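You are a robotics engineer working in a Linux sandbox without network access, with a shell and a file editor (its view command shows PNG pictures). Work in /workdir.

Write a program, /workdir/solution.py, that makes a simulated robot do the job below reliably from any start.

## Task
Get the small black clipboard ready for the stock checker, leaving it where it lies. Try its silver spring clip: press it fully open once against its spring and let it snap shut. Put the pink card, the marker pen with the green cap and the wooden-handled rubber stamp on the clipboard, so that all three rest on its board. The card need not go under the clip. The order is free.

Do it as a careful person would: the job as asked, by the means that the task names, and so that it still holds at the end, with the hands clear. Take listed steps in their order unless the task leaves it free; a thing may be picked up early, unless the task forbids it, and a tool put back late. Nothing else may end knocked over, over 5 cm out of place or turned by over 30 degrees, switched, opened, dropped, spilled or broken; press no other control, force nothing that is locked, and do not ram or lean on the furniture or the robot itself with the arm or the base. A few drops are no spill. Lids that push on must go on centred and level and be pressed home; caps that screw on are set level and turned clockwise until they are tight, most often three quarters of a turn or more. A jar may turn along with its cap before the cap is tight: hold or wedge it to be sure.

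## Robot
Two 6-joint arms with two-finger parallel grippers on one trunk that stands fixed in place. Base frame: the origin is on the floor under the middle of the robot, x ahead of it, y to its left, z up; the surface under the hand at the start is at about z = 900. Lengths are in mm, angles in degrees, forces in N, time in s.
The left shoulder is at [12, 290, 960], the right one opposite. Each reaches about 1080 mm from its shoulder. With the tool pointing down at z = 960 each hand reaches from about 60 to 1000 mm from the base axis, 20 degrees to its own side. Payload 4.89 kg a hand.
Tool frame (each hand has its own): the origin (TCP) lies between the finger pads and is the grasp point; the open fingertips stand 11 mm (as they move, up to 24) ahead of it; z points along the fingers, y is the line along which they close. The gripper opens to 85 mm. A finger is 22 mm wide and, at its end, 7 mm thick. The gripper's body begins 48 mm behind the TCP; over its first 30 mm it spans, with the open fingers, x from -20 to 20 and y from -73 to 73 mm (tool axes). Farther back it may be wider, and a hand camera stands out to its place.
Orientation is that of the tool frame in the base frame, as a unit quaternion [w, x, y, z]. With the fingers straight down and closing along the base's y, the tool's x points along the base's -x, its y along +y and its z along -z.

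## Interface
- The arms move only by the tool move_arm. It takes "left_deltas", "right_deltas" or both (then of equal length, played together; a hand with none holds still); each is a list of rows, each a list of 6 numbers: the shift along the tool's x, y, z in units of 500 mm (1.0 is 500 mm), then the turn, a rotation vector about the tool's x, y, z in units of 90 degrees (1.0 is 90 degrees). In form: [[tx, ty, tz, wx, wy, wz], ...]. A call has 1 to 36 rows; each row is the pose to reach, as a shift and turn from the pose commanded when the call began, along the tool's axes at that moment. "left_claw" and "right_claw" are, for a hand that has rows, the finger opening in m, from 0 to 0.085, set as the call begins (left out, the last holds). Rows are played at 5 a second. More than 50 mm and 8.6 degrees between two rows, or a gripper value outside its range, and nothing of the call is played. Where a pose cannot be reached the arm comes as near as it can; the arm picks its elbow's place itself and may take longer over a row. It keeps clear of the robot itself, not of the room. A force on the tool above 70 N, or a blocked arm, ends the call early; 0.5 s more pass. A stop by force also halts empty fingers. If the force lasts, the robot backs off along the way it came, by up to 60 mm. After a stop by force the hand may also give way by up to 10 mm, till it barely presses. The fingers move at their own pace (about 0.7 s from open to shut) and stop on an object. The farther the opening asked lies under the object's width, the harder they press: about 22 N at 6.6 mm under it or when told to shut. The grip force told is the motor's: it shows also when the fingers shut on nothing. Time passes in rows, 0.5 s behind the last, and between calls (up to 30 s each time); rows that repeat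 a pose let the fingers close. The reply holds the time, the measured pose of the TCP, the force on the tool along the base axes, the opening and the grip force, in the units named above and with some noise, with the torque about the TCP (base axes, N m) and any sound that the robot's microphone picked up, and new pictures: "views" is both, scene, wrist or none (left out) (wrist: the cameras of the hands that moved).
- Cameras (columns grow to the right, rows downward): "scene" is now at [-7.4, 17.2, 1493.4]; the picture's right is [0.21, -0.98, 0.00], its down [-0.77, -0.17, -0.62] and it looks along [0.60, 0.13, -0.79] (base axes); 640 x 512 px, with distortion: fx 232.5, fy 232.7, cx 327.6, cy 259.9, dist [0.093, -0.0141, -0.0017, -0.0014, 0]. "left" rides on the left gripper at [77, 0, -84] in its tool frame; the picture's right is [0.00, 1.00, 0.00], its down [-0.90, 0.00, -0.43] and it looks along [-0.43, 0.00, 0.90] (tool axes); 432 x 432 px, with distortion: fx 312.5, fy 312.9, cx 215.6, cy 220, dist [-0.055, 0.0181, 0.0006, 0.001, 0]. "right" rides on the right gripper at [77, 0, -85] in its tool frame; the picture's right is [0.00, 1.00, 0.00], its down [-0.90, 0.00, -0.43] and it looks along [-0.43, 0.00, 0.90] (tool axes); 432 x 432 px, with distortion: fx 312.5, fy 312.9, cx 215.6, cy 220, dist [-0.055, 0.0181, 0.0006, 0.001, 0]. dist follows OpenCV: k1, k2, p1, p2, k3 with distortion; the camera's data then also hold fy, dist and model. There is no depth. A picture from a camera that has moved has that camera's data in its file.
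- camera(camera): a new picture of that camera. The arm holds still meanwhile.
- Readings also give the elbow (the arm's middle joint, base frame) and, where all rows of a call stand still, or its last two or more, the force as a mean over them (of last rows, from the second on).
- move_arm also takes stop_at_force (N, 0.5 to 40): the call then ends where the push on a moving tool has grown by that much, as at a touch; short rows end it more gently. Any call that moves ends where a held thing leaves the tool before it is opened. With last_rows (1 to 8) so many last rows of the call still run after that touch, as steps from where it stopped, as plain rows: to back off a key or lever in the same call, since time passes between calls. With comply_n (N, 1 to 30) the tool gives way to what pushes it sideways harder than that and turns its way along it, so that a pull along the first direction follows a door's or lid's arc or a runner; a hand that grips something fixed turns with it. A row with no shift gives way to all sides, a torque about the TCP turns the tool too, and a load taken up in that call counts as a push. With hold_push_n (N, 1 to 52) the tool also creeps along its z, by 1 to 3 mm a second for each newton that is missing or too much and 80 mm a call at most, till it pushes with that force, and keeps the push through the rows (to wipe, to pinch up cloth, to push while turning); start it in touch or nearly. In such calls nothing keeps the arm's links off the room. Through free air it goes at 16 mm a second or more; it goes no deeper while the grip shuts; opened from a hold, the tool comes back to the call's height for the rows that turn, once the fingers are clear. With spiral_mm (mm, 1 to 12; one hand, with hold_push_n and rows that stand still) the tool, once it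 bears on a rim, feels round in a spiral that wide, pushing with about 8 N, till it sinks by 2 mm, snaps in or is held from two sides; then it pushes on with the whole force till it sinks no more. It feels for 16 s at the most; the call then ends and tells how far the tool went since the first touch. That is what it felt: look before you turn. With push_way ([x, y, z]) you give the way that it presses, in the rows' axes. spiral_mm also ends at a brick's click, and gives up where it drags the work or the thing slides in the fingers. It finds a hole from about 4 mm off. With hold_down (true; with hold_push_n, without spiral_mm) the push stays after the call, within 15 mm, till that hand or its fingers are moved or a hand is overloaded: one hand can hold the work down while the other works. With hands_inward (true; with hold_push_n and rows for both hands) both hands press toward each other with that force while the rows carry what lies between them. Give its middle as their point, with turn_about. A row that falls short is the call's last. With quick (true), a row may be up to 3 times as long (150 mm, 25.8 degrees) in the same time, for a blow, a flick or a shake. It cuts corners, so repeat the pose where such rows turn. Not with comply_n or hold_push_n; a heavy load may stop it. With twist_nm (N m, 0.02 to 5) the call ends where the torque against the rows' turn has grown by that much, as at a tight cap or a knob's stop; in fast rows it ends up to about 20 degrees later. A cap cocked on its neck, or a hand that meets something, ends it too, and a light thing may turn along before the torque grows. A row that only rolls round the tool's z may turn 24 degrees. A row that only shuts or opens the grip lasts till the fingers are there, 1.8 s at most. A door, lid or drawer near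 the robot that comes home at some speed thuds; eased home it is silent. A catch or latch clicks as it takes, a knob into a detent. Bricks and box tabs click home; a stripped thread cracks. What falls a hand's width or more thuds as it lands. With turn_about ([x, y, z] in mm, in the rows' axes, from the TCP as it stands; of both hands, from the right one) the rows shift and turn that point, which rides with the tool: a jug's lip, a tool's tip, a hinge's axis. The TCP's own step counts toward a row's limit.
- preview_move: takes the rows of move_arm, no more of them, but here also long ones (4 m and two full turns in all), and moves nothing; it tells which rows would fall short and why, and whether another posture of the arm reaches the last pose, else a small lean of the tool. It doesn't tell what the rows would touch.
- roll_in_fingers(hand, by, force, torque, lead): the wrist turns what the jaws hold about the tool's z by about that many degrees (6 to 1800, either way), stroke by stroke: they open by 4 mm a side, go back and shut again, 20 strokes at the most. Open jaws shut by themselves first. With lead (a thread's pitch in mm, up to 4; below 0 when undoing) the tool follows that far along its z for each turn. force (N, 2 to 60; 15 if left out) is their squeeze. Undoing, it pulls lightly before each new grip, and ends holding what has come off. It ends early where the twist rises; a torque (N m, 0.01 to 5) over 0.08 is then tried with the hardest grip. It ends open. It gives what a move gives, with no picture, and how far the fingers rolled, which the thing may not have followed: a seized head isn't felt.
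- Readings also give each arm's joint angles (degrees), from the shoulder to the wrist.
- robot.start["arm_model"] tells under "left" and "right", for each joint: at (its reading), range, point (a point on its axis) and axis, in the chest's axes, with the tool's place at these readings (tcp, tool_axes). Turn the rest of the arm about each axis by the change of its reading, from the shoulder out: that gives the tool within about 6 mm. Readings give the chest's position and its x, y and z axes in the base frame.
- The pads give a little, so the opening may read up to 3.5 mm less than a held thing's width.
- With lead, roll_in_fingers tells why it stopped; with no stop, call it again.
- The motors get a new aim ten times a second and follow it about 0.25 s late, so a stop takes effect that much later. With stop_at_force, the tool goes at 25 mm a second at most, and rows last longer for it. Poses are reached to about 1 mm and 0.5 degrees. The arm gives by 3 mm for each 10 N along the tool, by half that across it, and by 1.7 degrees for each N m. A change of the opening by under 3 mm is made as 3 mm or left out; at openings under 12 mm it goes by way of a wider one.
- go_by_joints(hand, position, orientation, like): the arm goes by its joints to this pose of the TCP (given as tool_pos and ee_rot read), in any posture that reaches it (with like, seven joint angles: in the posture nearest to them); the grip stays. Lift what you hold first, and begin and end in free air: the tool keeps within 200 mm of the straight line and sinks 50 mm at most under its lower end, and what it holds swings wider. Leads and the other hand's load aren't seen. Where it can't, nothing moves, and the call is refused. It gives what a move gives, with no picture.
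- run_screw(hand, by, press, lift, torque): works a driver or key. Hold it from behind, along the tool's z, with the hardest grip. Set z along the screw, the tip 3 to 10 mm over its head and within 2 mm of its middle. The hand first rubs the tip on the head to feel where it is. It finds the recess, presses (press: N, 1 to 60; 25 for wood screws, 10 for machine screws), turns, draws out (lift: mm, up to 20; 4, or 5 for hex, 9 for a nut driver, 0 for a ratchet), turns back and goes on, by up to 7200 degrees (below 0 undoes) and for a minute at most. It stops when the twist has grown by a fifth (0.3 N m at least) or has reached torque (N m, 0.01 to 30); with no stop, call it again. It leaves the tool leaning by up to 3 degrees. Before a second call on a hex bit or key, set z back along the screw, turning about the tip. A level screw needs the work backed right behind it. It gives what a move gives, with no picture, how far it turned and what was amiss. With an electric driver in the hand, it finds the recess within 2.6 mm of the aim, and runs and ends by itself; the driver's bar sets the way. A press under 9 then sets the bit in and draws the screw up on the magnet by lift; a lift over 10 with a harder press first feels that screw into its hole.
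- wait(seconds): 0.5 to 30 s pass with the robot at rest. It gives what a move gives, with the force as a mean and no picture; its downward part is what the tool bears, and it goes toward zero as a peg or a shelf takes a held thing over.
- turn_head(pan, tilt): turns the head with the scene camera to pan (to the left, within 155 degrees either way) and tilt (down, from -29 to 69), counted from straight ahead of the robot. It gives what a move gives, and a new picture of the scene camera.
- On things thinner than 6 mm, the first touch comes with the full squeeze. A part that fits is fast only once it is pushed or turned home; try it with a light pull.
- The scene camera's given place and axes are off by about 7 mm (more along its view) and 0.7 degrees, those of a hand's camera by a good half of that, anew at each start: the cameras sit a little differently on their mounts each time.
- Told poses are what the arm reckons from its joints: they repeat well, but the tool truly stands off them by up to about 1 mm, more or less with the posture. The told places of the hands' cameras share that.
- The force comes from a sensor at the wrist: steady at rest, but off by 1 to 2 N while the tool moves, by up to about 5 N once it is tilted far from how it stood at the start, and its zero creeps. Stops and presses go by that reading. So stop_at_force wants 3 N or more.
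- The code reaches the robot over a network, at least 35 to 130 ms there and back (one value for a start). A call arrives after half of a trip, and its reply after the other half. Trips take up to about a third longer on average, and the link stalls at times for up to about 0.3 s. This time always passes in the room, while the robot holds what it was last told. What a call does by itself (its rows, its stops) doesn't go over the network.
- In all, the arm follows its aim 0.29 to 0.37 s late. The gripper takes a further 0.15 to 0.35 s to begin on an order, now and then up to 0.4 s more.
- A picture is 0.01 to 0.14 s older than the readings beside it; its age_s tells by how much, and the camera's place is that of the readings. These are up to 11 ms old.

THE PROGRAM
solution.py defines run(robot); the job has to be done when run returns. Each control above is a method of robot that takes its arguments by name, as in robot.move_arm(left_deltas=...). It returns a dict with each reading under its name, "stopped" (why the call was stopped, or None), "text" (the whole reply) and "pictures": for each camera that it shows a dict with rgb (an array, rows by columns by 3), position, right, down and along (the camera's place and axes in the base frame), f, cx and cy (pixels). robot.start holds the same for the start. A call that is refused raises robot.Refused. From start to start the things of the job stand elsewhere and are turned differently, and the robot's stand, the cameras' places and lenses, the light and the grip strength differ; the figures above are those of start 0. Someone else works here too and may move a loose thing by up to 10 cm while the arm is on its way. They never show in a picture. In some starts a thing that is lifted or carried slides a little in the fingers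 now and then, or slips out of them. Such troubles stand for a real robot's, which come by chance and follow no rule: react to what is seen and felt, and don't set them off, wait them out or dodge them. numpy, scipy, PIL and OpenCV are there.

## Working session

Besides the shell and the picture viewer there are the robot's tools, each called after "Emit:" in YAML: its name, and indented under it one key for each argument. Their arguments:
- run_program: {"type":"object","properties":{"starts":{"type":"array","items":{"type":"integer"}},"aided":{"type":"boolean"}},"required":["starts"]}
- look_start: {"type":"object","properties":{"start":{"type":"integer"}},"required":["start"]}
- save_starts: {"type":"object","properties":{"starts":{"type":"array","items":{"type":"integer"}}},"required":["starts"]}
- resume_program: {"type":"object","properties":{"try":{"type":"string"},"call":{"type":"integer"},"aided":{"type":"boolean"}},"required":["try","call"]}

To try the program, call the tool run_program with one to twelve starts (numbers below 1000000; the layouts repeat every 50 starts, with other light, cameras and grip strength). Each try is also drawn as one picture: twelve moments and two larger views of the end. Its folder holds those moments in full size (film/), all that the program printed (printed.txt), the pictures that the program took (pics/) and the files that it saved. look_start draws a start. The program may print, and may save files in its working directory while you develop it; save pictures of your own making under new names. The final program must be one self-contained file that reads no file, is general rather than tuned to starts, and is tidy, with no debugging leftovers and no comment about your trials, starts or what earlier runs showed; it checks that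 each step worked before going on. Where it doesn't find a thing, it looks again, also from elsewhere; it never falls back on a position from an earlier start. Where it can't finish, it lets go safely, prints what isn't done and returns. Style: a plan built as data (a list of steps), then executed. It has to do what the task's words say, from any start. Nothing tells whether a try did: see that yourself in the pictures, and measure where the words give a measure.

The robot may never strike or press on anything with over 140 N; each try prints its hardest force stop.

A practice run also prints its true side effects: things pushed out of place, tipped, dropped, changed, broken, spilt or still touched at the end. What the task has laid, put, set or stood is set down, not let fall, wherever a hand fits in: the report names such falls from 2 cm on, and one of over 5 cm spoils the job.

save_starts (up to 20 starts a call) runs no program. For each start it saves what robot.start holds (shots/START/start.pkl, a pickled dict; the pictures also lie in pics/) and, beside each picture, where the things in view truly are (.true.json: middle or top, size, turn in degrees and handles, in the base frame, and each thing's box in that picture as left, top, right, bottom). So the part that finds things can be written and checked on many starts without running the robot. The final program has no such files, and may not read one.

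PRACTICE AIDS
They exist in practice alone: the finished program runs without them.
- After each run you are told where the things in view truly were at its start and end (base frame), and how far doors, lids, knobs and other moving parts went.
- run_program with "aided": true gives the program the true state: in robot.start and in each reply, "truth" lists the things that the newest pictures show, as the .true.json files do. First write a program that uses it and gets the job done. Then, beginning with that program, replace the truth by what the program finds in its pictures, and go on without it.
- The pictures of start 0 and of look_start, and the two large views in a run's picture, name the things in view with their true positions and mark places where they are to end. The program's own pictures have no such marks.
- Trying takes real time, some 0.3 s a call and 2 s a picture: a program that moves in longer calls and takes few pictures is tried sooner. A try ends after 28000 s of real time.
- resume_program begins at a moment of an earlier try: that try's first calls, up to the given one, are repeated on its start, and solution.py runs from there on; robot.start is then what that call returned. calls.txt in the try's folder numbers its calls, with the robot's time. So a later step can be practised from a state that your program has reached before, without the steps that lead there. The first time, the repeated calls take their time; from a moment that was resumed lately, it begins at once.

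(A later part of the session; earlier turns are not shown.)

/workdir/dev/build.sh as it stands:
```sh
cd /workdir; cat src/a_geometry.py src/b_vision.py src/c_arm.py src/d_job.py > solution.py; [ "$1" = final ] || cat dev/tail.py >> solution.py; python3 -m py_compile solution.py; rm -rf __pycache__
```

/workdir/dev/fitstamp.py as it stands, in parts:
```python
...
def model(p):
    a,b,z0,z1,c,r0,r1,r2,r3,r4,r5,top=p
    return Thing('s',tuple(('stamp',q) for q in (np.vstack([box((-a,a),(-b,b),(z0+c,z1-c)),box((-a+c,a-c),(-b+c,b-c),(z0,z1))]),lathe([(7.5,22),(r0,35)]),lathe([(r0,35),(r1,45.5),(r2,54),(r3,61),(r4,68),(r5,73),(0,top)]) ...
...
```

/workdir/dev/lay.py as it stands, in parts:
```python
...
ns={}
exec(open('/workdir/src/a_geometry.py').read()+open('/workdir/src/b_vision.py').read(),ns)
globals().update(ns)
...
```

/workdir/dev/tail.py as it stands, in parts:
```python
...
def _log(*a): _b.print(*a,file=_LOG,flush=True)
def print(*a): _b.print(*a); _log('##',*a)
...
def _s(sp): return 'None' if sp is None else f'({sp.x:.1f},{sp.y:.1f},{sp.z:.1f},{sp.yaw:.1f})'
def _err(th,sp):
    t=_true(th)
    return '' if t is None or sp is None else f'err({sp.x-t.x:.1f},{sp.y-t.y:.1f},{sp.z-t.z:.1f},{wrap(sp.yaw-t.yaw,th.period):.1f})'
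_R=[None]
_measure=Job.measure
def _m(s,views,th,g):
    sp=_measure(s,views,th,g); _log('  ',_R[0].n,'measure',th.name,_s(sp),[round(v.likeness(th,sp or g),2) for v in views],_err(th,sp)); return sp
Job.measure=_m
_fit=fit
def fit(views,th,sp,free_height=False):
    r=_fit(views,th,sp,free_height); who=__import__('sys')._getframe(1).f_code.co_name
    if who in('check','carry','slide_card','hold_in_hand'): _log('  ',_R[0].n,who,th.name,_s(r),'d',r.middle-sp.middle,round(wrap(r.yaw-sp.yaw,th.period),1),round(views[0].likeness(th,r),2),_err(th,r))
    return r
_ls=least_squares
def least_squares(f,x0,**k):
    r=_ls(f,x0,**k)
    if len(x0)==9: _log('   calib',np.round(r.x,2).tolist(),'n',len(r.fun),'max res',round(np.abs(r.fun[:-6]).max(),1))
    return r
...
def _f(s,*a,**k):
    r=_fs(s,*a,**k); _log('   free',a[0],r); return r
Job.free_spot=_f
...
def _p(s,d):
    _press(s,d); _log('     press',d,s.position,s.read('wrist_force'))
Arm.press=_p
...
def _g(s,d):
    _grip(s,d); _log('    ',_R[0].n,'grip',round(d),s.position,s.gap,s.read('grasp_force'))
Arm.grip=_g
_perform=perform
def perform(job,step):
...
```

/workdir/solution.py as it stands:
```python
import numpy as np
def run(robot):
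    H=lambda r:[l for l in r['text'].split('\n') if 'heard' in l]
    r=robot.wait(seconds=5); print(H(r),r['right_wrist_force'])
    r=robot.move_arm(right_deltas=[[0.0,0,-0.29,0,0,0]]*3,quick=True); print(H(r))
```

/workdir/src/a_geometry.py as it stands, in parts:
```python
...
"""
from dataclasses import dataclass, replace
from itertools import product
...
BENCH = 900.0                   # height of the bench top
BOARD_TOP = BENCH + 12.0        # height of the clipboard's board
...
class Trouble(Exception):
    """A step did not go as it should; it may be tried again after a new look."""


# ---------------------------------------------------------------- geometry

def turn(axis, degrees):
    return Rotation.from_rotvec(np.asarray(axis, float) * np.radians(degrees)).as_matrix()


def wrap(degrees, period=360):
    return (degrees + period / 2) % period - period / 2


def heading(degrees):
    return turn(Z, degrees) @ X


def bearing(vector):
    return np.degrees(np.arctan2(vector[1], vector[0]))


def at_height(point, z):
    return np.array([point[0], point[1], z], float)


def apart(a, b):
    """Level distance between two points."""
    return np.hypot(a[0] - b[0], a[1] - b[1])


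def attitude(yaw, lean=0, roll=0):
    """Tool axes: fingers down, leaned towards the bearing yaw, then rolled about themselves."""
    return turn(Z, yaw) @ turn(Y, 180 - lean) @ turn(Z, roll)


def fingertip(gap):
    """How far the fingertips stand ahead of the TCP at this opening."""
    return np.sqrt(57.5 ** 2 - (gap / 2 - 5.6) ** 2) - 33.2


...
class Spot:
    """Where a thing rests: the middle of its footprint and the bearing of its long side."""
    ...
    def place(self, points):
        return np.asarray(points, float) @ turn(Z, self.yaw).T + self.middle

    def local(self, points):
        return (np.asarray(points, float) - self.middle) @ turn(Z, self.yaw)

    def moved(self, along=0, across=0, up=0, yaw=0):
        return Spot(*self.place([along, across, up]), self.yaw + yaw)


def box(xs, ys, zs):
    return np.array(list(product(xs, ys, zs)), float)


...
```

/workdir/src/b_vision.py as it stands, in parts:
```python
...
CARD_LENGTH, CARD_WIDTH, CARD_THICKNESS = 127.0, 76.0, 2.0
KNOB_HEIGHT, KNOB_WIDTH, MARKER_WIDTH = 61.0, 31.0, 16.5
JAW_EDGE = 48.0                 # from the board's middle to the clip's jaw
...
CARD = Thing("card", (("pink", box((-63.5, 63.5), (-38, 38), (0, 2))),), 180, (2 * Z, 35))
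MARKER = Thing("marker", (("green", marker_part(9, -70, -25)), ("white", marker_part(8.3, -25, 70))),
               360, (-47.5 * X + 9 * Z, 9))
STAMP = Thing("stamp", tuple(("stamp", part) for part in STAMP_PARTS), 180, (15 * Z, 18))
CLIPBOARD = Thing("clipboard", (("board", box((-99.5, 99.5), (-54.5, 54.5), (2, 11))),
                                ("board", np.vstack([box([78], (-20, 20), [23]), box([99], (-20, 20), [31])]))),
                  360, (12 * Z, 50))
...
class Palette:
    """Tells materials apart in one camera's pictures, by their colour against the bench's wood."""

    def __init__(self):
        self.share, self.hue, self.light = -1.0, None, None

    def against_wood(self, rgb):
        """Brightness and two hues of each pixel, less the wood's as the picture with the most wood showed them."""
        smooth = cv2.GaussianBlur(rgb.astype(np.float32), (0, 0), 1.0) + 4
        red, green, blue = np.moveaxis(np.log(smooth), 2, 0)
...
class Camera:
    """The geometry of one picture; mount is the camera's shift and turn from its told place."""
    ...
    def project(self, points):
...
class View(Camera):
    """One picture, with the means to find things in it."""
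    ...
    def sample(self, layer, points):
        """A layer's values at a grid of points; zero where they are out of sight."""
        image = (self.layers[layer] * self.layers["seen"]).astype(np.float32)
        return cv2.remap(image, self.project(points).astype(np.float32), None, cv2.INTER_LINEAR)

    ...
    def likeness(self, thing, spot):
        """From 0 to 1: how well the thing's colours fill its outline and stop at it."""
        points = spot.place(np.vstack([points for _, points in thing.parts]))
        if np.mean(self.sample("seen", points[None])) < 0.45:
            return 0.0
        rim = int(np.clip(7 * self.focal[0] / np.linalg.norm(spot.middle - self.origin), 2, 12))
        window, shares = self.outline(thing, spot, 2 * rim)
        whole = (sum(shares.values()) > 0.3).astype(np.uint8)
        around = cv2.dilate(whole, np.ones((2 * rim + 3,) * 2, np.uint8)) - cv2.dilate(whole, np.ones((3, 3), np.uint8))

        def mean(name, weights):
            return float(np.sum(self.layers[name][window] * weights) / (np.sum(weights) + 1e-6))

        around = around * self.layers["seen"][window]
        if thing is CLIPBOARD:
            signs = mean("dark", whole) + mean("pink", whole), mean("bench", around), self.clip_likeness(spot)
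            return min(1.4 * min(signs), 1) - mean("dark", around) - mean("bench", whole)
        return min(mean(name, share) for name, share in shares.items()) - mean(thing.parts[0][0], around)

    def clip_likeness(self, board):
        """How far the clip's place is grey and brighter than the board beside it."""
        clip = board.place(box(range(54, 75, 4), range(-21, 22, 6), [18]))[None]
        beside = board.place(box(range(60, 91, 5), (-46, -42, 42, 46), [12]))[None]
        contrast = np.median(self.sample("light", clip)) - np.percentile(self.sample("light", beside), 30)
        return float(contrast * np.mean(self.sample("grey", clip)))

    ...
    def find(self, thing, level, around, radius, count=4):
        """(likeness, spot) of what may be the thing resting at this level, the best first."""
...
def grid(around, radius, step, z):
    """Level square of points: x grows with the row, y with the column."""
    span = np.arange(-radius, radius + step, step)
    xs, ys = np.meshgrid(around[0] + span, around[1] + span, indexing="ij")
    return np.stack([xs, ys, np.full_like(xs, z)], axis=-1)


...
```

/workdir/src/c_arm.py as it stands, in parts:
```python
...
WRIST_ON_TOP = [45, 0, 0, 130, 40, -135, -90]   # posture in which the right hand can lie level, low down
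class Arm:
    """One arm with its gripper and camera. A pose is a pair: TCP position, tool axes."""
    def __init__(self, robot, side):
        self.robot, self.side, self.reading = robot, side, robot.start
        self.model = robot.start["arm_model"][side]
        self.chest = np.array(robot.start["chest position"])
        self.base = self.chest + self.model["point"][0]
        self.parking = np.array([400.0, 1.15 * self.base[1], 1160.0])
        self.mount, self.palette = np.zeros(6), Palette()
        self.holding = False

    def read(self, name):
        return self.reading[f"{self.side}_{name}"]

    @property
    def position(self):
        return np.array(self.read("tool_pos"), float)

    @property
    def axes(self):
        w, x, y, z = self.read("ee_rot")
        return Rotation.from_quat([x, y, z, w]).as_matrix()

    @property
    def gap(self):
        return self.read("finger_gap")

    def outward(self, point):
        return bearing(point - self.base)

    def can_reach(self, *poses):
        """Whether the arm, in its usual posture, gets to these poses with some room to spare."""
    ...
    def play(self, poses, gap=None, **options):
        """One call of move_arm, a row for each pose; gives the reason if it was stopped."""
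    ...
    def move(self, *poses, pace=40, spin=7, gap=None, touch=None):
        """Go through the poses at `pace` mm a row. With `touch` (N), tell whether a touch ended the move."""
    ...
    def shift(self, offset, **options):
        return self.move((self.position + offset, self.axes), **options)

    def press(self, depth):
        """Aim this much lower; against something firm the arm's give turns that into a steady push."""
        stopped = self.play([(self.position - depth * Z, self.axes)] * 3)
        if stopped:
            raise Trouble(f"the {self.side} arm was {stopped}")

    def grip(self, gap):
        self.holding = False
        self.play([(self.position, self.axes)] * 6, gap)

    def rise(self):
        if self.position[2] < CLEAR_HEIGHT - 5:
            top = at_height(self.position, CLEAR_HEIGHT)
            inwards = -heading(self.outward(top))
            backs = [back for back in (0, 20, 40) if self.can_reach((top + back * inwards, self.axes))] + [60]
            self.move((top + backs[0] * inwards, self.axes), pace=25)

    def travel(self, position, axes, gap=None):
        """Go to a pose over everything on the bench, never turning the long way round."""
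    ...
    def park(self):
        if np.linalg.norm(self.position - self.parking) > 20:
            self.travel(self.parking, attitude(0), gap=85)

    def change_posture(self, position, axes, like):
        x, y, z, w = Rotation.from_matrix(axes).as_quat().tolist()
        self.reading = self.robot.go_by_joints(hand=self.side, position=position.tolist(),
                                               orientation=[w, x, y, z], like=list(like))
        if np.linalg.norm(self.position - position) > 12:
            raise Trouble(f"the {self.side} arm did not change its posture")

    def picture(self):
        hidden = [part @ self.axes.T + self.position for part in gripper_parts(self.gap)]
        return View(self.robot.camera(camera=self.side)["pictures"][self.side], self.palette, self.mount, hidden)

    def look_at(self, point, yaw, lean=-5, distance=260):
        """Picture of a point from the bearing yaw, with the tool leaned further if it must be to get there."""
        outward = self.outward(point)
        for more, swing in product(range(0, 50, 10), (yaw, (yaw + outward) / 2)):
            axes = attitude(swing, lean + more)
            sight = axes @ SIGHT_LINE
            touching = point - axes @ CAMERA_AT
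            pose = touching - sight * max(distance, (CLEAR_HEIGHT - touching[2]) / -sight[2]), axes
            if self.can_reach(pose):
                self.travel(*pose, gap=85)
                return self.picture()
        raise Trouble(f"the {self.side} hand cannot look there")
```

```bash
cd /workdir; python3 - <<'E'
p='src/b_vision.py'; s=open(p).read()
s=s.replace('''            signs = mean("dark", whole) + mean("pink", whole), mean("bench", around), self.clip_likeness(spot)
            return min(1.4 * min(signs), 1) - mean("dark", around) - mean("bench", whole)
''','''            signs = (1.4 * (mean("dark", whole) + mean("pink", whole)), 2.5 * mean("bench", around),
                     1.4 * self.clip_likeness(spot), 1)
            return min(signs) - mean("dark", around) - mean("bench", whole)
''')
open(p,'w').write(s)
p='src/a_geometry.py'; s=open(p).read()
s=s.replace('''    """A step did not go as it should; it may be tried again after a new look."""
''','''    """A step did not go as it should; it may be tried again after a new look."""


class OutOfSight(Trouble):
    """A hand cannot bring its camera to bear on a point."""
''')
open(p,'w').write(s)
p='src/c_arm.py'; s=open(p).read()
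s=s.replace('''        self.holding = False

    def read''','''        self.look_limit = np.inf                # the greatest x at which the hand takes pictures
        self.holding = False

    def read''')
s=s.replace('''            if self.can_reach(pose):
                self.travel(*pose, gap=85)
                return self.picture()
        raise Trouble(f"the {self.side} hand cannot look there")''','''            if pose[0][0] < self.look_limit and self.can_reach(pose):
                self.travel(*pose, gap=85)
                return self.picture()
        raise OutOfSight(f"the {self.side} hand cannot look there")''')
s=s.replace("product(range(0, 50, 10), (yaw","product(range(0, 60, 10), (yaw")
open(p,'w').write(s)
E
cat > src/d_job.py <<'E'
# ---------------------------------------------------------------- what is known of the bench

ALIKE = 0.5                     # the likeness from which a thing counts as seen


class Job:
    """The two arms, where things were last seen, and what is left to do."""

    def __init__(self, robot):
        self.robot, self.palette = robot, Palette()
        self.left, self.right = Arm(robot, "left"), Arm(robot, "right")
        self.edge = None        # a Spot on the bench's front edge, heading into the bench
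        self.seen = {}          # thing -> Spot
        self.views = []         # the two pictures in which a thing was last measured
        self.attempt = 0        # how often the present step has been tried before
        self.clip_tried, self.missing = False, [CARD, MARKER, STAMP]

    def take(self, arm):
        """Have the other arm make room for this one."""
        (self.left if arm is self.right else self.right).park()
        return arm

    def survey(self):
        self.left.park()
        self.right.park()
        return View(self.robot.turn_head(pan=0, tilt=42)["pictures"]["scene"], self.palette)

    def on_board(self, spot, margin=0):
        if CLIPBOARD not in self.seen:
            return False
        along, across, _ = self.seen[CLIPBOARD].local(spot.middle)
        return abs(along) < 100 - margin and abs(across) < 55 - margin

    def sightings(self, view, thing, around, radius, least, count=4):
        """Spots on the bench or the board where the view may show the thing, the best first."""
        found = []
        for likeness, spot in view.find(thing, BENCH, around, radius, count):
            if thing is not CLIPBOARD and self.on_board(spot):
                spot = fit([view], thing, replace(spot, z=BOARD_TOP))
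                likeness = view.likeness(thing, spot)
            if likeness > least and -15 < self.edge.local(spot.middle)[0] < 680:
                found.append((likeness, spot))
        return [spot for _, spot in sorted(found, key=lambda entry: -entry[0])]

    def places_to_look(self, thing):
        """Where it was last seen, then what the head makes out, then all over the bench."""
        if thing in self.seen:
            yield self.seen[thing].middle
        middle = np.array([self.edge.x + 320, 0, BENCH])
        for spot in self.sightings(self.survey(), thing, middle, 620, 0.3, 12)[:4]:
            yield spot.middle
        for y, depth in product((400, 150, -100, -350), (110, 330, 520)):
            yield np.array([self.edge.x + depth, y, BENCH])

    def look_for(self, thing, point, arm=None):
        """Measure a thing that lies near the point, in two hand pictures from different sides."""
        if arm is None or abs(point[1] - arm.base[1]) > 680:
            arm = self.left if point[1] > 0 else self.right
        self.take(arm)
        for _ in range(3):
            yaw = 0 if thing is CLIPBOARD else np.clip(arm.outward(point), -30, 30)
            try:
                first = arm.look_at(point, yaw + 25)
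                found = self.sightings(first, thing, point, 220, ALIKE - 0.1)
                if not found:
                    break
                point, aimed = found[0].middle, apart(found[0].middle, point) < 60
                if aimed:
                    self.views = [first, arm.look_at(point, yaw - 25, lean=15)]
                    spot = self.measure(thing, found[0])
                    if spot:
                        return spot
            except OutOfSight:
                break
        return None

    def measure(self, thing, guess):
        """The spot on which the last two views agree, if there is one; it may lie on top of something low."""
        spot = fit(self.views, thing, guess)
        if thing not in (CARD, CLIPBOARD):
            free = fit(self.views, thing, spot, free_height=True)
            spot = free if 5 < free.z - spot.z < 40 else spot
        if min(view.likeness(thing, spot) for view in self.views) < ALIKE:
            return None
        self.seen[thing] = spot
        return spot

    def locate(self, thing, arm=None):
        for point in self.places_to_look(thing):
            spot = self.look_for(thing, point, arm)
            if spot:
                return spot
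        self.seen.pop(thing, None)
        raise Trouble(f"the {thing.name} is nowhere to be seen")

    def confirm(self, arm, thing, spot, tolerance):
        """One more picture from where the hand is now: the thing must still be at its spot."""
        view = arm.picture()
        now = fit([view], thing, spot)
        if apart(now.middle, spot.middle) > tolerance or view.likeness(thing, now) < ALIKE - 0.15:
            raise Trouble(f"the {thing.name} is no longer where it was")
        return replace(now, yaw=spot.yaw + wrap(now.yaw - spot.yaw, thing.period))

    def free_spot(self, arm, wish, room, stray):
        """The point within `stray` mm of `wish` that best combines being near with `room` mm of bare bench."""
        view = self.take(arm).look_at(wish, arm.outward(wish) / 2, distance=380)
        points = grid(wish, 240, 4, BENCH)
        bare = np.maximum(view.sample("bench", points), view.sample("pink", points))
        bare = (cv2.medianBlur(bare, 5) > 0.4) & (self.edge.local(points)[..., 0] > 0)
        space = 4 * cv2.distanceTransform(np.pad(bare, 1).astype(np.uint8), cv2.DIST_L2, 5)[1:-1, 1:-1]
        distance = np.linalg.norm(points - wish, axis=-1)
        merit = np.where(distance < stray, 10 * np.minimum(space, room) - distance, -np.inf)
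        best = np.unravel_index(np.argmax(merit), merit.shape)
        if space[best] < 0.55 * room:
            raise Trouble("there is no free place on the bench")
        return points[best]

    def let_go(self):
        """After trouble: set down what is held, open the fingers and get both hands clear."""
        self.left.reading = self.right.reading = self.robot.wait(seconds=0.5)
        for arm in (self.left, self.right):
            if arm.holding:
                with suppress(Trouble, self.robot.Refused):
                    arm.shift((BENCH - arm.position[2]) * Z, pace=3, touch=4)
            with suppress(Trouble, self.robot.Refused):
                if 0.5 < arm.gap < 36 and arm.read("grasp_force") > 5:
                    arm.grip(arm.gap + 12)
                arm.holding = False
                if arm.lies_level:
                    arm.shift(-45 * heading(bearing(arm.axes[:, 2])), pace=10)
            with suppress(Trouble, self.robot.Refused):
                stand_wrist_up(self) if arm.lies_level else arm.rise()


# ---------------------------------------------------------------- getting one's bearings

def front_edge(view, guess, span):
    """The straight line near the guess where lit bench gives way to the dark below it."""
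    depths = np.arange(-span - 10, span + 70, 1.0)
    strip = np.stack(np.meshgrid(depths, np.arange(-150, 151, 6.0), [0.0], indexing="ij"), axis=-1)[:, :, 0]
    lines = []
    for yaw in np.arange(-10, 10.1, 0.5):
        points = guess.moved(yaw=yaw).place(strip)
        light, bench, seen = (view.sample(layer, points) for layer in ("light", "bench", "seen"))
        step = np.clip(light[8:] - light[:-8], -0.5, 1) * (seen[8:] * seen[:-8] > 0.99)
        behind = np.array([bench[row + 8:row + 68].mean() for row in range(len(step) - 60)])
        merit = step.mean(axis=1)[:len(behind)] * behind
        row = np.argmax(cv2.blur(merit, (1, 5)))
        lines.append((merit[row], guess.moved(yaw=yaw).moved(depths[row + 4])))
    merit, line = max(lines, key=lambda entry: entry[0])
    if merit < 0.1:
        raise Trouble("the bench's edge is not to be seen")
    return line


def find_edge(job):
    """Roughly with the head's camera, then closely with the right hand's."""
    rough = front_edge(job.survey(), Spot(450.0, 60.0 * job.attempt - 150, BENCH), 200)
    view = job.right.look_at(rough.place([80, 0, 0]), 0, lean=-10, distance=300)
    job.edge = front_edge(view, rough, 70)
    job.left.look_limit = job.right.look_limit = job.edge.x + 410


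def learn_camera(job, side, thing):
    """Work out how a hand camera really sits, from pictures of one thing taken from five sides."""
    arm = getattr(job, side)
    spot = job.locate(thing, arm)
    outward = np.clip(arm.outward(spot.middle), -20, 20)
    ends = np.array([[-40, 0, thing.blob[0][2]], [40, 0, thing.blob[0][2]]])
    shots, marks = [], []
    for swing, lean in ((-65, -10), (-45, 25), (0, 5), (45, 25), (65, -10)):
        view = job.take(arm).look_at(spot.middle, outward + swing, lean)
        here = fit([view], thing, spot)
        if view.likeness(thing, here) > ALIKE:
            shots.append(view.shot)
            marks.append(view.project(here.place(ends)))
    if len(shots) < 4:
        raise Trouble(f"the {thing.name} is missing from some pictures")

    def misses(values):
        points = spot.moved(values[6], values[7], 0, values[8]).place(ends)
        pixels = [Camera(shot, values[:6]).project(points) - mark for shot, mark in zip(shots, marks)]
        return np.r_[np.ravel(pixels) / 0.5, values[:6] / [3, 3, 4, 0.3, 0.3, 0.3]]

    result = least_squares(misses, np.zeros(9))
    if np.abs(result.fun[:-6]).max() > 6:
        raise Trouble(f"the pictures of the {thing.name} do not agree")
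    arm.mount = result.x[:6]


def locate_board(job):
    board = job.locate(CLIPBOARD, job.right)
    if abs(board.yaw) > 60:
        raise Trouble("the board's open end does not face the robot")
    return board


# ---------------------------------------------------------------- the clip

def try_clip(job):
    """Push the clip's lever down to its stop with the shut fingers, then whip them away."""
    board = locate_board(job)
    arm, axes = job.take(job.right), attitude(board.yaw, 10)

    def fingers_at(height):
        return board.place([92, 0, height]) - axes @ [11, 0, fingertip(0)], axes

    arm.travel(*fingers_at(110), gap=60)
    job.confirm(arm, CLIPBOARD, board, 6)
    arm.grip(0)
    arm.move(fingers_at(40), pace=12)
    touched = arm.move(fingers_at(20), pace=2, touch=3)
    top = arm.position[2]
    if not touched or not fingers_at(23)[0][2] < top < fingers_at(37)[0][2]:
        raise Trouble("the clip's lever is not where it was seen")
    arm.press(16)
    for _ in range(8):
        before = arm.position[2]
        arm.press(3)
        push, at_stop = arm.read("wrist_force")[2], before - arm.position[2] < 0.4
        if at_stop and push > 22 or push > 45:
            break
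    stroke = top - arm.position[2]
    arm.play([(arm.position - 120 * axes[:, 2], axes)] * 3, quick=True)
    if not (at_stop and 5 < stroke < 15):
        raise Trouble("the clip did not open fully")
    job.clip_tried = True


# ---------------------------------------------------------------- the card

OVERHANG = 40.0                 # how far the card is drawn out over the bench's edge
CARD_SLOT = (-50.0, -18.0)      # the card's middle on the board


def slide_card(job, card, goal, yaw, behind=0.0):
    """Press two fingertips on the card, `behind` its middle, and draw it slowly to the goal."""
    arm, gap = job.take(job.right), 45
    goal = replace(goal, yaw=card.yaw + wrap(goal.yaw - card.yaw, 180))
    touch = card.place([behind, 0, CARD_THICKNESS + fingertip(gap)])
    arm.travel(touch + 45 * Z, attitude(yaw), gap=gap)
    job.confirm(arm, CARD, card, 5)
    if not arm.move((touch + 12 * Z, attitude(yaw)), pace=5, touch=3):
        if not arm.move((touch - 15 * Z, attitude(yaw)), pace=2, touch=3):
            raise Trouble("the fingers did not meet the card")
    if arm.position[2] > touch[2] + 14:
        raise Trouble("the fingers met something above the card")
    arm.press(7)
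    end = at_height(goal.place([behind, 0, 0]), arm.position[2])
    job.seen[CARD] = goal
    arm.move((end, attitude(yaw + goal.yaw - card.yaw)), pace=3, spin=2)
    arm.shift(30 * Z, pace=8)


def look_at_card(job, facing):
    """The card's spot, with its long side counted towards the bearing `facing`."""
    card = job.locate(CARD, job.right)
    return replace(card, yaw=facing + wrap(card.yaw - facing, 180))


def draw_card_out(job, card):
    """Bring the card to the bench's edge in front of the board, end on and partly over the edge."""
    edge = job.edge
    wish = edge.place([80, front_of_board(job) + 55, 0])
    ready = Spot(*job.free_spot(job.right, wish, 76, 40), edge.yaw)
    goal = edge.moved(CARD_LENGTH / 2 - OVERHANG, edge.local(ready.middle)[1])
    for _ in range(8):
        card = replace(card, yaw=edge.yaw + wrap(card.yaw - edge.yaw, 180))
        deep, aside, _ = goal.local(card.middle)
        askew = card.yaw - edge.yaw
        if abs(deep) < 5 and abs(aside) < 20 and abs(askew) < 6:
            return card
        if abs(aside) < 35 and abs(askew) < 25:
            slide_card(job, card, goal, card.yaw, behind=22)
        else:
            slide_card(job, card, ready, edge.yaw + askew / 3)
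        card = job.locate(CARD, job.right)
    raise Trouble("the card would not come to the bench's edge")


def stand_wrist_up(job):
    """From the level posture back to the usual one."""
    arm = job.right
    high = at_height(arm.position, BENCH + 220)
    back = np.array([job.edge.x, -180, high[2]])
    arm.move((high, arm.axes), (back, arm.axes), pace=30)
    arm.change_posture(back, attitude(0), arm.model["at"])


def pinch_card(job, card):
    """Take the overhanging end by its faces, with the hand level."""
    arm, axes = job.right, attitude(card.yaw, 90, 90)
    end = card.place([-CARD_LENGTH / 2, 0, CARD_THICKNESS / 2 + 0.5])
    before = end - 45 * axes[:, 2]
    arm.travel(at_height(end, BENCH + 220) + 40 * axes[:, 2], attitude(0), gap=24)
    arm.change_posture(at_height(before, BENCH + 220), axes, WRIST_ON_TOP)
    arm.move((before, axes), pace=25)
    if arm.move((end, axes), pace=4, touch=6):
        raise Trouble("the fingers met something before the card")
    arm.grip(0)
    if not 1 < arm.gap < 5:
        raise Trouble("the card is not between the fingers")
    arm.holding = True
    arm.move((end + 12 * Z, axes), pace=5)


def ease_card_down(job, slot):
    """Set the card's far end on the board, then lower the near end on the under finger and draw that away."""
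    arm, gap = job.right, 18

    def tilted(pitch):
        return attitude(slot.yaw, 90 - pitch, 90)

    def far_end_at(along, height):
        return slot.place([CARD_LENGTH / 2 + along, 0, height]) - CARD_LENGTH * tilted(22)[:, 2], tilted(22)

    def under_tip_at(along, height, pitch):
        tip = slot.place([along - CARD_LENGTH / 2, 0, height])
        return tip - tilted(pitch) @ [0, -gap / 2, fingertip(gap)], tilted(pitch)

    over_bench = at_height(arm.position + 75 * arm.axes[:, 2], far_end_at(0, 10)[0][2])
    try:
        arm.move((over_bench, attitude(bearing(arm.axes[:, 2]), 68, 90)), far_end_at(-125, 10), far_end_at(0, 10),
                 pace=15, spin=4)
    finally:
        job.seen[CARD] = Spot(*at_height(arm.position + 55 * arm.axes[:, 2], BENCH), slot.yaw)
    arm.move(far_end_at(0, 1.8), pace=3, touch=5)
    arm.grip(gap)
    arm.move(under_tip_at(19.5, 23, 30), under_tip_at(11.5, 12, 38), under_tip_at(5.5, 5, 46),
             under_tip_at(-2.5, 2, 48), under_tip_at(-20, 2, 48), pace=3, spin=2.5)
    arm.move(under_tip_at(-45, 40, 48), pace=15)


def lay_card(job):
    board = locate_board(job)
    slot = board.moved(*CARD_SLOT, BOARD_TOP - BENCH)
    card = look_at_card(job, board.yaw)
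    if not job.on_board(card):
        pinch_card(job, draw_card_out(job, card))
        ease_card_down(job, slot)
        stand_wrist_up(job)
        card = look_at_card(job, board.yaw)
    for _ in range(3):
        along, across, _ = slot.local(card.middle)
        if not job.on_board(card) or abs(along) < 4 and abs(across) < 5 and abs(card.yaw - slot.yaw) < 3.5:
            break
        slide_card(job, card, slot, slot.yaw - 90 + (card.yaw - slot.yaw) / 3)
        card = look_at_card(job, board.yaw)
    if not job.on_board(card, margin=15):
        raise Trouble("the card is not well on the board")


# ---------------------------------------------------------------- the marker and the stamp

LANE = 110.0                    # things are carried across the bench this far behind its edge
RELAY = {MARKER: 60.0, STAMP: -95.0}    # where they change hands: so far left of the board's open end
MARKER_END = 40.0               # over the board the marker is held this far from its middle


@dataclass(frozen=True, eq=False)
class Hold:
    """A way to hold a thing, in the thing's own axes."""
    point: np.ndarray
    yaw: float
    lean: float
    width: float

    def pose(self, spot):
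        return spot.place(self.point), attitude(spot.yaw + self.yaw, self.lean)

    def hover(self, spot):
        position, axes = self.pose(spot)
        return position - 60 * axes[:, 2], axes

    def workable(self, arm, *spots):
        return all(arm.can_reach(self.hover(spot), self.pose(spot), self.pose(spot.moved(up=40))) for spot in spots)

    def clutter(self, view, spot):
        """The share of the room for the fingers, on both sides of the thing, that is not bare bench."""
        sides = np.array([0, 3, 6, 9, 12, 20, 28, 36]) + self.width / 2 + 8
        beside = box((-12, -6, 0, 6, 12), np.r_[-sides, sides], [0]) @ turn(Z, self.yaw).T
        return 1 - np.mean(view.sample("bench", spot.place(beside + at_height(self.point, 0))[None]))


def stamp_hold(yaw, lean):
    """By the knob, which lies well within the pads."""
    return Hold(KNOB_HEIGHT * Z - 3 * attitude(yaw, lean)[:, 2], yaw, lean, KNOB_WIDTH)


def marker_hold(marker, ahead):
    """Across the marker, `ahead` of its middle as the hand faces, the fingertips just clear of what it lies on."""
    yaw = 0 if abs(marker.yaw) < 125 else -180 * np.sign(marker.yaw)
    return Hold(ahead * heading(yaw) + (3.2 + fingertip(MARKER_WIDTH)) * Z, yaw, 0, MARKER_WIDTH)


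def pick(job, arm, thing, spot, hold):
    """Take a thing, checking from just above it and again with the fingers round it that it is still there."""
    job.take(arm).travel(*hold.hover(spot), gap=hold.width + 20)
    spot = job.confirm(arm, thing, spot, 8)
    if arm.move(hold.hover(spot), hold.pose(spot), pace=5, touch=5):
        if np.linalg.norm(arm.position - hold.pose(spot)[0]) > 7:
            raise Trouble(f"the fingers met something on the way to the {thing.name}")
        arm.shift(3 * Z)
    job.confirm(arm, thing, spot, 6)
    arm.grip(0)
    if abs(arm.gap - hold.width) > 5:
        raise Trouble(f"the fingers did not get the {thing.name}")
    arm.holding = True
    return spot


def carry(job, arm, thing, hold, route, clearance):
    """Take the held thing along the route, `clearance` above the bench, and set it down by feel at its end."""
    start, goal = route[0], route[-1]
    height = max(BENCH + clearance, start.z + 14)
    position, axes = hold.pose(goal)
    try:
        arm.move(hold.pose(replace(start, z=height)), pace=8)
        arm.move(*(hold.pose(replace(spot, z=height)) for spot in route[1:]), pace=22, spin=5)
        if not arm.move((position - 10 * Z, axes), pace=2, touch=5):
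            raise Trouble(f"the {thing.name} did not come to rest")
    finally:
        job.seen[thing] = Spot(*at_height(arm.position, goal.z), goal.yaw)
    arm.grip(arm.gap + 12)
    job.seen[thing] = goal
    arm.shift(40 * Z, pace=8)
    arm.rise()


def front_of_board(job):
    """How far along the bench's edge the board's open end lies."""
    return job.edge.local(job.seen[CLIPBOARD].place([-100, 0, 0]))[1]


def way_to_lane(job, arm, start):
    """How far along the edge to join the lane, so that the way there leads over the barest bench."""
    depth, across, _ = job.edge.local(start.middle)
    if depth < LANE + 110:
        return across
    view = arm.look_at(job.edge.place([(depth + LANE) / 2, across, 0]), 0, distance=380)

    def clutter(aside):
        strip = box(np.linspace(LANE + 80, depth - 25, 30), np.arange(-48, 49, 4), [0])
        strip[:, 1] += across + aside * (depth - strip[:, 0]) / (depth - LANE)
        return 1 - np.mean(view.sample("bench", job.edge.place(strip)[None])) + abs(aside) / 2000

    return across + min(range(-100, 151, 25), key=clutter)


def lane_route(job, start, joining, end):
    """From start to end by the lane along the front of the bench, where the thing is also turned."""
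    leaving = job.edge.local(end.middle)[1]
    if apart(start.middle, end.middle) < 150:
        return [start, replace(start, yaw=(start.yaw + end.yaw) / 2), end]
    lane = [Spot(*job.edge.place([LANE, joining + share * (leaving - joining), 0]),
                 start.yaw + share * (end.yaw - start.yaw)) for share in (0, 0.45, 0.9)]
    return [start] + lane + [end]


def move_to_relay(job, thing, spot):
    """Set a thing down on bare bench in front of the clipboard, where the right hand can take it freely."""
    arm, above = job.left if spot.y > -150 else job.right, job.views[0]
    if thing is STAMP:
        holds = [stamp_hold(arm.outward(spot.middle) - spot.yaw, lean) for lean in range(0, 60, 5)]
    else:
        holds = sorted((marker_hold(spot, ahead) for ahead in (0, 20, -20, 45, -45)),
                       key=lambda hold: hold.clutter(above, spot) + abs(hold.point[0]) / 300)
        holds = holds[max(job.attempt - 2, 0) % len(holds):]
    point = job.free_spot(arm, job.edge.place([100, front_of_board(job) + RELAY[thing], 0]), 80, 60)
    joining = way_to_lane(job, arm, spot)
    for hold in holds:
        goal = Spot(*point, arm.outward(point) - hold.yaw)
        if hold.workable(arm, spot, goal):
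            spot = pick(job, arm, thing, spot, hold)
            carry(job, arm, thing, hold, lane_route(job, spot, joining, goal), 36)
            return job.locate(thing, job.right)
    raise Trouble(f"the {thing.name} is out of reach")


def bring_over(job, thing):
    """The left hand cannot reach the board: it brings a thing that lies on its side over to the right hand."""
    spot = job.locate(thing)
    if job.edge.local(spot.middle)[1] > front_of_board(job) + RELAY[thing] + 70 and not job.on_board(spot):
        return move_to_relay(job, thing, spot)
    return spot


def slot_for(job, thing):
    """Bare board for the thing: the marker beside the card, the stamp between the card and the clip."""
    board = job.seen[CLIPBOARD]
    card = job.seen[CARD] if CARD in job.seen and job.on_board(job.seen[CARD]) else board.moved(*CARD_SLOT)
    far, left, _ = board.local(card.place(CARD.parts[0][1])).max(axis=0)
    if thing is MARKER:
        return board.moved(-27, np.clip(left + 12, 31, 37), BOARD_TOP - BENCH)
    return board.moved(np.clip((far + JAW_EDGE) / 2, 26, JAW_EDGE - 16), -18, BOARD_TOP - BENCH, 90)


def well_placed(job, thing, spot):
    """In its slot; once that has been tried for twice, anywhere well on the board will do."""
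    slot = slot_for(job, thing)
    along, across, _ = np.abs(slot.local(spot.middle))
    in_slot = along < 12 and across < 4.5 and abs(wrap(spot.yaw - slot.yaw, 180)) < (5 if thing is MARKER else 10)
    return in_slot or job.attempt >= 3 and job.on_board(spot, margin=12)


def board_hold(job, thing, spot):
    """The hold in which the thing can go into its slot with the hand clear of all around, and that slot."""
    slot = slot_for(job, thing)
    if thing is STAMP:
        return stamp_hold(0, 0), replace(slot, yaw=spot.yaw + wrap(slot.yaw - spot.yaw, 180))
    hold = marker_hold(spot, MARKER_END)
    return hold, replace(slot, yaw=slot.yaw - hold.yaw)


def put_on_board(job, thing):
    arm, spot = job.right, bring_over(job, thing)
    if well_placed(job, thing, spot):
        return
    hold, goal = board_hold(job, thing, spot)
    cramped = thing is MARKER and hold.clutter(job.views[0], spot) > 0.3
    if not job.on_board(spot) and (cramped or not hold.workable(arm, spot)):
        spot = move_to_relay(job, thing, spot)
    board = locate_board(job)
    hold, goal = board_hold(job, thing, spot)
    if not hold.workable(arm, spot, goal):
        raise Trouble(f"the {thing.name}'s place is out of reach")
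    spot = pick(job, arm, thing, spot, hold)
    route = [spot, goal]
    if board.local(spot.middle)[0] < -130:
        entry = Spot(*board.place([-185, board.local(goal.middle)[1], 0]), goal.yaw)
        route = lane_route(job, spot, job.edge.local(spot.middle)[1], entry) + [goal]
    carry(job, arm, thing, hold, route, 38 if thing is MARKER else 30)
    if not well_placed(job, thing, job.locate(thing, arm)):
        raise Trouble(f"the {thing.name} is not in its place on the board")


def check_board(job):
    """See that all three rest on the board, and put back any that does not."""
    def rests_on_board(thing):
        spot = job.measure(thing, job.seen[thing]) if thing in job.seen else None
        return spot is not None and job.on_board(spot, margin=8)

    locate_board(job)
    job.missing = [thing for thing in (CARD, MARKER, STAMP) if not rests_on_board(thing)]
    for thing in list(job.missing):
        if not job.on_board(job.locate(thing), margin=8):
            lay_card(job) if thing is CARD else put_on_board(job, thing)
        job.missing.remove(thing)


# ---------------------------------------------------------------- the plan

@dataclass(frozen=True)
class Step:
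    name: str
    action: object
    arguments: tuple = ()
    tries: int = 6
    vital: bool = False         # no later step can do without it


PLAN = [
    Step("find the bench's edge", find_edge, tries=3, vital=True),
    Step("learn the left camera", learn_camera, ("left", MARKER), tries=3),
    Step("learn the right camera", learn_camera, ("right", CARD), tries=3),
    Step("find the clipboard", locate_board, tries=2, vital=True),
    Step("try the clip", try_clip, tries=3),
    Step("lay the card on the board", lay_card),
    Step("bring the stamp over", bring_over, (STAMP,)),
    Step("put the marker on the board", put_on_board, (MARKER,)),
    Step("put the stamp on the board", put_on_board, (STAMP,)),
    Step("check the board", check_board, tries=3),
]


def perform(job, step):
    for job.attempt in range(step.tries):
        try:
            step.action(job, *step.arguments)
            return True
        except (Trouble, job.robot.Refused) as trouble:
            print(f"{step.name}: {trouble}")
            job.let_go()
    return False


def run(robot):
    job = Job(robot)
    for step in PLAN:
        if not perform(job, step) and step.vital:
            break
    for arm in (job.left, job.right):
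        with suppress(Trouble, robot.Refused):
            arm.park()
    undone = [f"the {thing.name} is not on the board" for thing in job.missing]
    undone += [] if job.clip_tried else ["the clip has not been tried"]
    print("Not done: " + "; ".join(undone) if undone else "The clipboard is ready.")
E
python3 - <<'E'
p='/workdir/src/a_geometry.py'; s=open(p).read()
s=s.replace("from dataclasses import","from contextlib import suppress\nfrom dataclasses import")
open(p,'w').write(s)
p='/workdir/src/c_arm.py'; s=open(p).read()
s=s.replace('''    def outward(self, point):''','''    @property
    def lies_level(self):
        """Whether the wrist is turned over, as in WRIST_ON_TOP."""
        return self.read("joint angles")[5] < 0

    def outward(self, point):''')
open(p,'w').write(s)
p='/workdir/dev/tail.py'; s=open(p).read()
a=s.index('_measure=Job.measure'); b=s.index('_ls=least_squares')
s=s[:a]+'''_measure=Job.measure
def _m(s,th,g):
    sp=_measure(s,th,g); _log('  ',_R[0].n,'measure',th.name,_s(sp),[round(v.likeness(th,sp or g),2) for v in s.views],_err(th,sp)); return sp
Job.measure=_m
_fit=fit
def fit(views,th,sp,free_height=False):
    r=_fit(views,th,sp,free_height); who=__import__('sys')._getframe(1).f_code.co_name
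    if who in('confirm',): _log('  ',_R[0].n,who,th.name,'d',(r.middle-sp.middle)[:2],round(wrap(r.yaw-sp.yaw,th.period),1),round(views[0].likeness(th,r),2),_err(th,r))
    return r
'''+s[b:]
s=s.replace("_log('   free',a[0],r)","_log('   free',a[1],r)")
s=s.replace("_perform=perform",'''_wl=way_to_lane
def way_to_lane(job,arm,st):
    r=_wl(job,arm,st); _log('   lane aside',round(r-job.edge.local(st.middle)[1])); return r
_cl=Hold.clutter
def _c(s,v,sp):
    r=_cl(s,v,sp); _log('   clutter',round(s.point[0]),round(r,2)); return r
Hold.clutter=_c
_perform=perform''')
open(p,'w').write(s)
E
cd /workdir; grep -n "joint angles" -r runs/00[678]*/printed.txt | head -5; sh dev/build.sh
```

```text
(no output)
```

Emit:
run_program:
  starts: [24,20,13,11]
  aided: true

```text
start 24: the program ran to its end; ended at 872 s after 453 calls; force stops 0; side effects: none; picture: runs/016_start24/film.png
truly, at the start (base frame, mm): small clipboard clip middle [909.0, -241.0, 920.0], turned to -0.0 degrees (shut 0.0, open 25.0); index card middle [632.0, -160.0, 901.0], turned 84.0 degrees; small clipboard middle [835.0, -225.0, 909.0], turned -102.0 degrees; marker pen middle [680.0, 277.0, 908.0], turned 0.0 degrees; rubber stamp middle [1017.0, 356.0, 939.0], turned 180.0 degrees; sachet middle [614.0, 136.0, 908.0]; marker cap middle [680.0, 222.0, 910.0], turned 0.0 degrees; white label roll middle [793.0, -369.0, 958.0], turned -90.0 degrees; sachet middle [644.0, 26.0, 908.0]; white label roll middle [757.0, -453.0, 958.0], turned -90.0 degrees; label roll middle [738.0, 60.0, 937.0], turned -80.0 degrees; low open carton middle [780.0, -412.0, 952.0], turned -107.0 degrees; label roll middle [815.0, -105.0, 929.0], turned -70.0 degrees
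truly, at the end (base frame, mm): small clipboard clip middle [907.0, -241.0, 920.0], turned to -0.0 degrees (shut 0.0, open 25.0); index card middle [781.0, -231.0, 913.0], turned -12.0 degrees; small clipboard middle [834.0, -225.0, 909.0], turned -102.0 degrees; marker pen middle [820.0, -189.0, 920.0], turned -102.0 degrees; rubber stamp middle [860.0, -248.0, 951.0], turned 79.0 degrees; handwritten note middle [605.0, -615.0, 900.0], its own corners [[569.0, -541.0, 901.0], [542.0, -668.0, 900.0], [640.0, -689.0, 900.0], [667.0, -562.0, 900.0]], 100% lying open; marker cap middle [552.0, 750.0, 910.0], turned -90.0 degrees; white label roll middle [757.0, -453.0, 958.0], turned -90.0 degrees; marker pen middle [607.0, 750.0, 908.0], turned -90.0 degrees; low open carton middle [780.0, -412.0, 952.0], turned -107.0 degrees
truly, parts that move: small clipboard clip turns from 0 (shut) to 25 (open) degrees: -0 at the start, -0 to 25 on the way, -0 at the end; tape gun pressure roller turns from 0 (shut) to 360 (open) degrees: -0 at the start, -0 to -0 on the way, -0 at the end; tape gun tape roll turns from 0 (shut) to 360 (open) degrees: 0.1 at the start, 0.1 to 0.1 on the way, 0.1 at the end
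lay the card on the board: the card would not come to the bench's edge
lay the card on the board: the card would not come to the bench's edge
bring the stamp over: the fingers met something on the way to the stamp
The clipboard is ready.

start 20: the program ran to its end; ended at 899 s after 544 calls; force stops 0; side effects: none; picture: runs/016_start20/film.png
truly, at the start (base frame, mm): small clipboard clip middle [809.0, -191.0, 920.0], turned to -0.0 degrees (shut 0.0, open 25.0); index card middle [425.0, -17.0, 901.0], turned -87.0 degrees; small clipboard middle [735.0, -175.0, 909.0], turned -102.0 degrees; marker pen middle [580.0, 327.0, 908.0], turned 0.0 degrees; rubber stamp middle [670.0, 359.0, 939.0], turned -134.0 degrees; sachet middle [514.0, 186.0, 908.0]; marker cap middle [580.0, 272.0, 910.0], turned 0.0 degrees; label roll middle [638.0, 110.0, 937.0], turned -80.0 degrees; sachet middle [544.0, 76.0, 908.0]; white label roll middle [693.0, -319.0, 958.0], turned -90.0 degrees; label roll middle [715.0, -55.0, 929.0], turned -70.0 degrees; low open carton middle [680.0, -362.0, 952.0], turned -107.0 degrees; white label roll middle [657.0, -403.0, 958.0], turned -90.0 degrees; label roll middle [728.0, 55.0, 929.0], turned -20.0 degrees; wad of clear bags middle [840.0, 53.0, 963.0]
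truly, at the end (base frame, mm): small clipboard clip middle [808.0, -191.0, 920.0], turned to -0.0 degrees (shut 0.0, open 25.0); index card middle [420.0, -103.0, 901.0], turned -4.0 degrees; small clipboard middle [734.0, -175.0, 909.0], turned -102.0 degrees; marker pen middle [718.0, -139.0, 920.0], turned -102.0 degrees; rubber stamp middle [764.0, -199.0, 951.0], turned -102.0 degrees; handwritten note middle [505.0, -565.0, 900.0], its own corners [[470.0, -491.0, 901.0], [443.0, -618.0, 900.0], [540.0, -639.0, 900.0], [567.0, -512.0, 900.0]], 100% lying open; white label roll middle [657.0, -403.0, 958.0], turned -90.0 degrees; low open carton middle [680.0, -362.0, 952.0], turned -107.0 degrees; white label roll middle [693.0, -319.0, 958.0], turned -90.0 degrees; sachet middle [514.0, 186.0, 908.0]; marker pen middle [507.0, 800.0, 908.0], turned -90.0 degrees
truly, parts that move: small clipboard clip turns from 0 (shut) to 25 (open) degrees: -0 at the start, -0 to 25 on the way, -0 at the end; tape gun pressure roller turns from 0 (shut) to 360 (open) degrees: -0 at the start, -0 to -0 on the way, -0 at the end
lay the card on the board: the card would not come to the bench's edge
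lay the card on the board: the card would not come to the bench's edge
lay the card on the board: it found no way there; nothing moved
lay the card on the board: it found no way there; nothing moved
lay the card on the board: it found no way there; nothing moved
lay the card on the board: it found no way there; nothing moved
put the stamp on the board: it slipped out of the fingers
check the board: the clipboard is nowhere to be seen
check the board: the clipboard is nowhere to be seen
check the board: the clipboard is nowhere to be seen
Not done: the card is not on the board; the marker is not on the board; the stamp is not on the board

start 13: the program ran to its end; ended at 408 s after 224 calls; force stops 0; side effects: none; picture: runs/016_start13/film.png
truly, at the start (base frame, mm): small clipboard clip middle [859.0, -291.0, 920.0], turned to -0.0 degrees (shut 0.0, open 25.0); index card middle [498.0, -299.0, 901.0], turned -97.0 degrees; small clipboard middle [785.0, -275.0, 909.0], turned -102.0 degrees; marker pen middle [630.0, 227.0, 908.0], turned 0.0 degrees; rubber stamp middle [694.0, 129.0, 939.0], turned -63.0 degrees; white label roll middle [707.0, -503.0, 958.0], turned -90.0 degrees; white label roll middle [743.0, -419.0, 958.0], turned -90.0 degrees; low open carton middle [730.0, -462.0, 952.0], turned -107.0 degrees; sachet middle [564.0, 86.0, 908.0]; sachet middle [594.0, -24.0, 908.0]; marker cap middle [630.0, 172.0, 910.0], turned 0.0 degrees; label roll middle [688.0, 10.0, 937.0], turned -80.0 degrees; handwritten note middle [555.0, -665.0, 900.0], its own corners [[519.0, -591.0, 901.0], [492.0, -718.0, 900.0], [590.0, -739.0, 900.0], [617.0, -612.0, 900.0]], 100% lying open; label roll middle [765.0, -155.0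, 929.0], turned -70.0 degrees; label roll middle [778.0, -45.0, 929.0], turned -20.0 degrees; small open carton middle [1015.0, -365.0, 950.0], turned -99.0 degrees
truly, at the end (base frame, mm): small clipboard clip middle [858.0, -290.0, 920.0], turned to -0.0 degrees (shut 0.0, open 25.0); index card middle [733.0, -281.0, 921.0], turned 167.0 degrees; small clipboard middle [784.0, -275.0, 909.0], turned -102.0 degrees; marker pen middle [769.0, -235.0, 920.0], turned -102.0 degrees; rubber stamp middle [810.0, -299.0, 951.0], turned -108.0 degrees; marker cap middle [502.0, 700.0, 910.0], turned -90.0 degrees; handwritten note middle [555.0, -665.0, 900.0], its own corners [[519.0, -591.0, 901.0], [492.0, -718.0, 900.0], [590.0, -739.0, 900.0], [617.0, -612.0, 900.0]], 100% lying open; white label roll middle [707.0, -503.0, 958.0], turned -90.0 degrees; marker pen middle [557.0, 700.0, 908.0], turned -90.0 degrees; low open carton middle [730.0, -462.0, 952.0], turned -107.0 degrees; white label roll middle [743.0, -419.0, 958.0], turned -90.0 degrees
truly, parts that move: small clipboard clip turns from 0 (shut) to 25 (open) degrees: -0 at the start, -0 to 25 on the way, -0 at the end
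lay the card on the board: the card is no longer where it was
The clipboard is ready.

start 11: the program ran to its end; ended at 437 s after 232 calls; force stops 0; side effects: none; picture: runs/016_start11/film.png
truly, at the start (base frame, mm): small clipboard clip middle [909.0, -241.0, 920.0], turned to -0.0 degrees (shut 0.0, open 25.0); index card middle [582.0, -372.0, 901.0], turned -89.0 degrees; small clipboard middle [835.0, -225.0, 909.0], turned -102.0 degrees; marker pen middle [680.0, 277.0, 908.0], turned 0.0 degrees; rubber stamp middle [896.0, 439.0, 939.0], turned -129.0 degrees; sachet middle [614.0, 136.0, 908.0]; sachet middle [644.0, 26.0, 908.0]; white label roll middle [793.0, -369.0, 958.0], turned -90.0 degrees; marker cap middle [680.0, 222.0, 910.0], turned 0.0 degrees; label roll middle [738.0, 60.0, 937.0], turned -80.0 degrees; white label roll middle [757.0, -453.0, 958.0], turned -90.0 degrees; label roll middle [815.0, -105.0, 929.0], turned -70.0 degrees; low open carton middle [780.0, -412.0, 952.0], turned -107.0 degrees
truly, at the end (base frame, mm): small clipboard clip middle [909.0, -241.0, 920.0], turned to -0.0 degrees (shut 0.0, open 25.0); index card middle [785.0, -231.0, 917.0], turned -12.0 degrees; small clipboard middle [835.0, -225.0, 909.0], turned -102.0 degrees; marker pen middle [812.0, -186.0, 920.0], turned -103.0 degrees; rubber stamp middle [857.0, -246.0, 952.0], turned -103.0 degrees; handwritten note middle [605.0, -615.0, 900.0], its own corners [[569.0, -541.0, 901.0], [542.0, -668.0, 900.0], [640.0, -689.0, 900.0], [667.0, -562.0, 900.0]], 100% lying open; marker cap middle [552.0, 750.0, 910.0], turned -90.0 degrees; white label roll middle [757.0, -453.0, 958.0], turned -90.0 degrees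; marker pen middle [607.0, 750.0, 908.0], turned -90.0 degrees; low open carton middle [780.0, -412.0, 952.0], turned -107.0 degrees
truly, parts that move: small clipboard clip turns from 0 (shut) to 25 (open) degrees: -0 at the start, -0 to -0 on the way, -0 at the end; tape gun pressure roller turns from 0 (shut) to 360 (open) degrees: -0 at the start, -0 to -0 on the way, -0 at the end; tape gun tape roll turns from 0 (shut) to 360 (open) degrees: 0.1 at the start, 0.1 to 0.1 on the way, 0.1 at the end
try the clip: the clipboard is no longer where it was
try the clip: the clipboard is no longer where it was
try the clip: the clipboard is no longer where it was
Not done: the clip has not been tried
```

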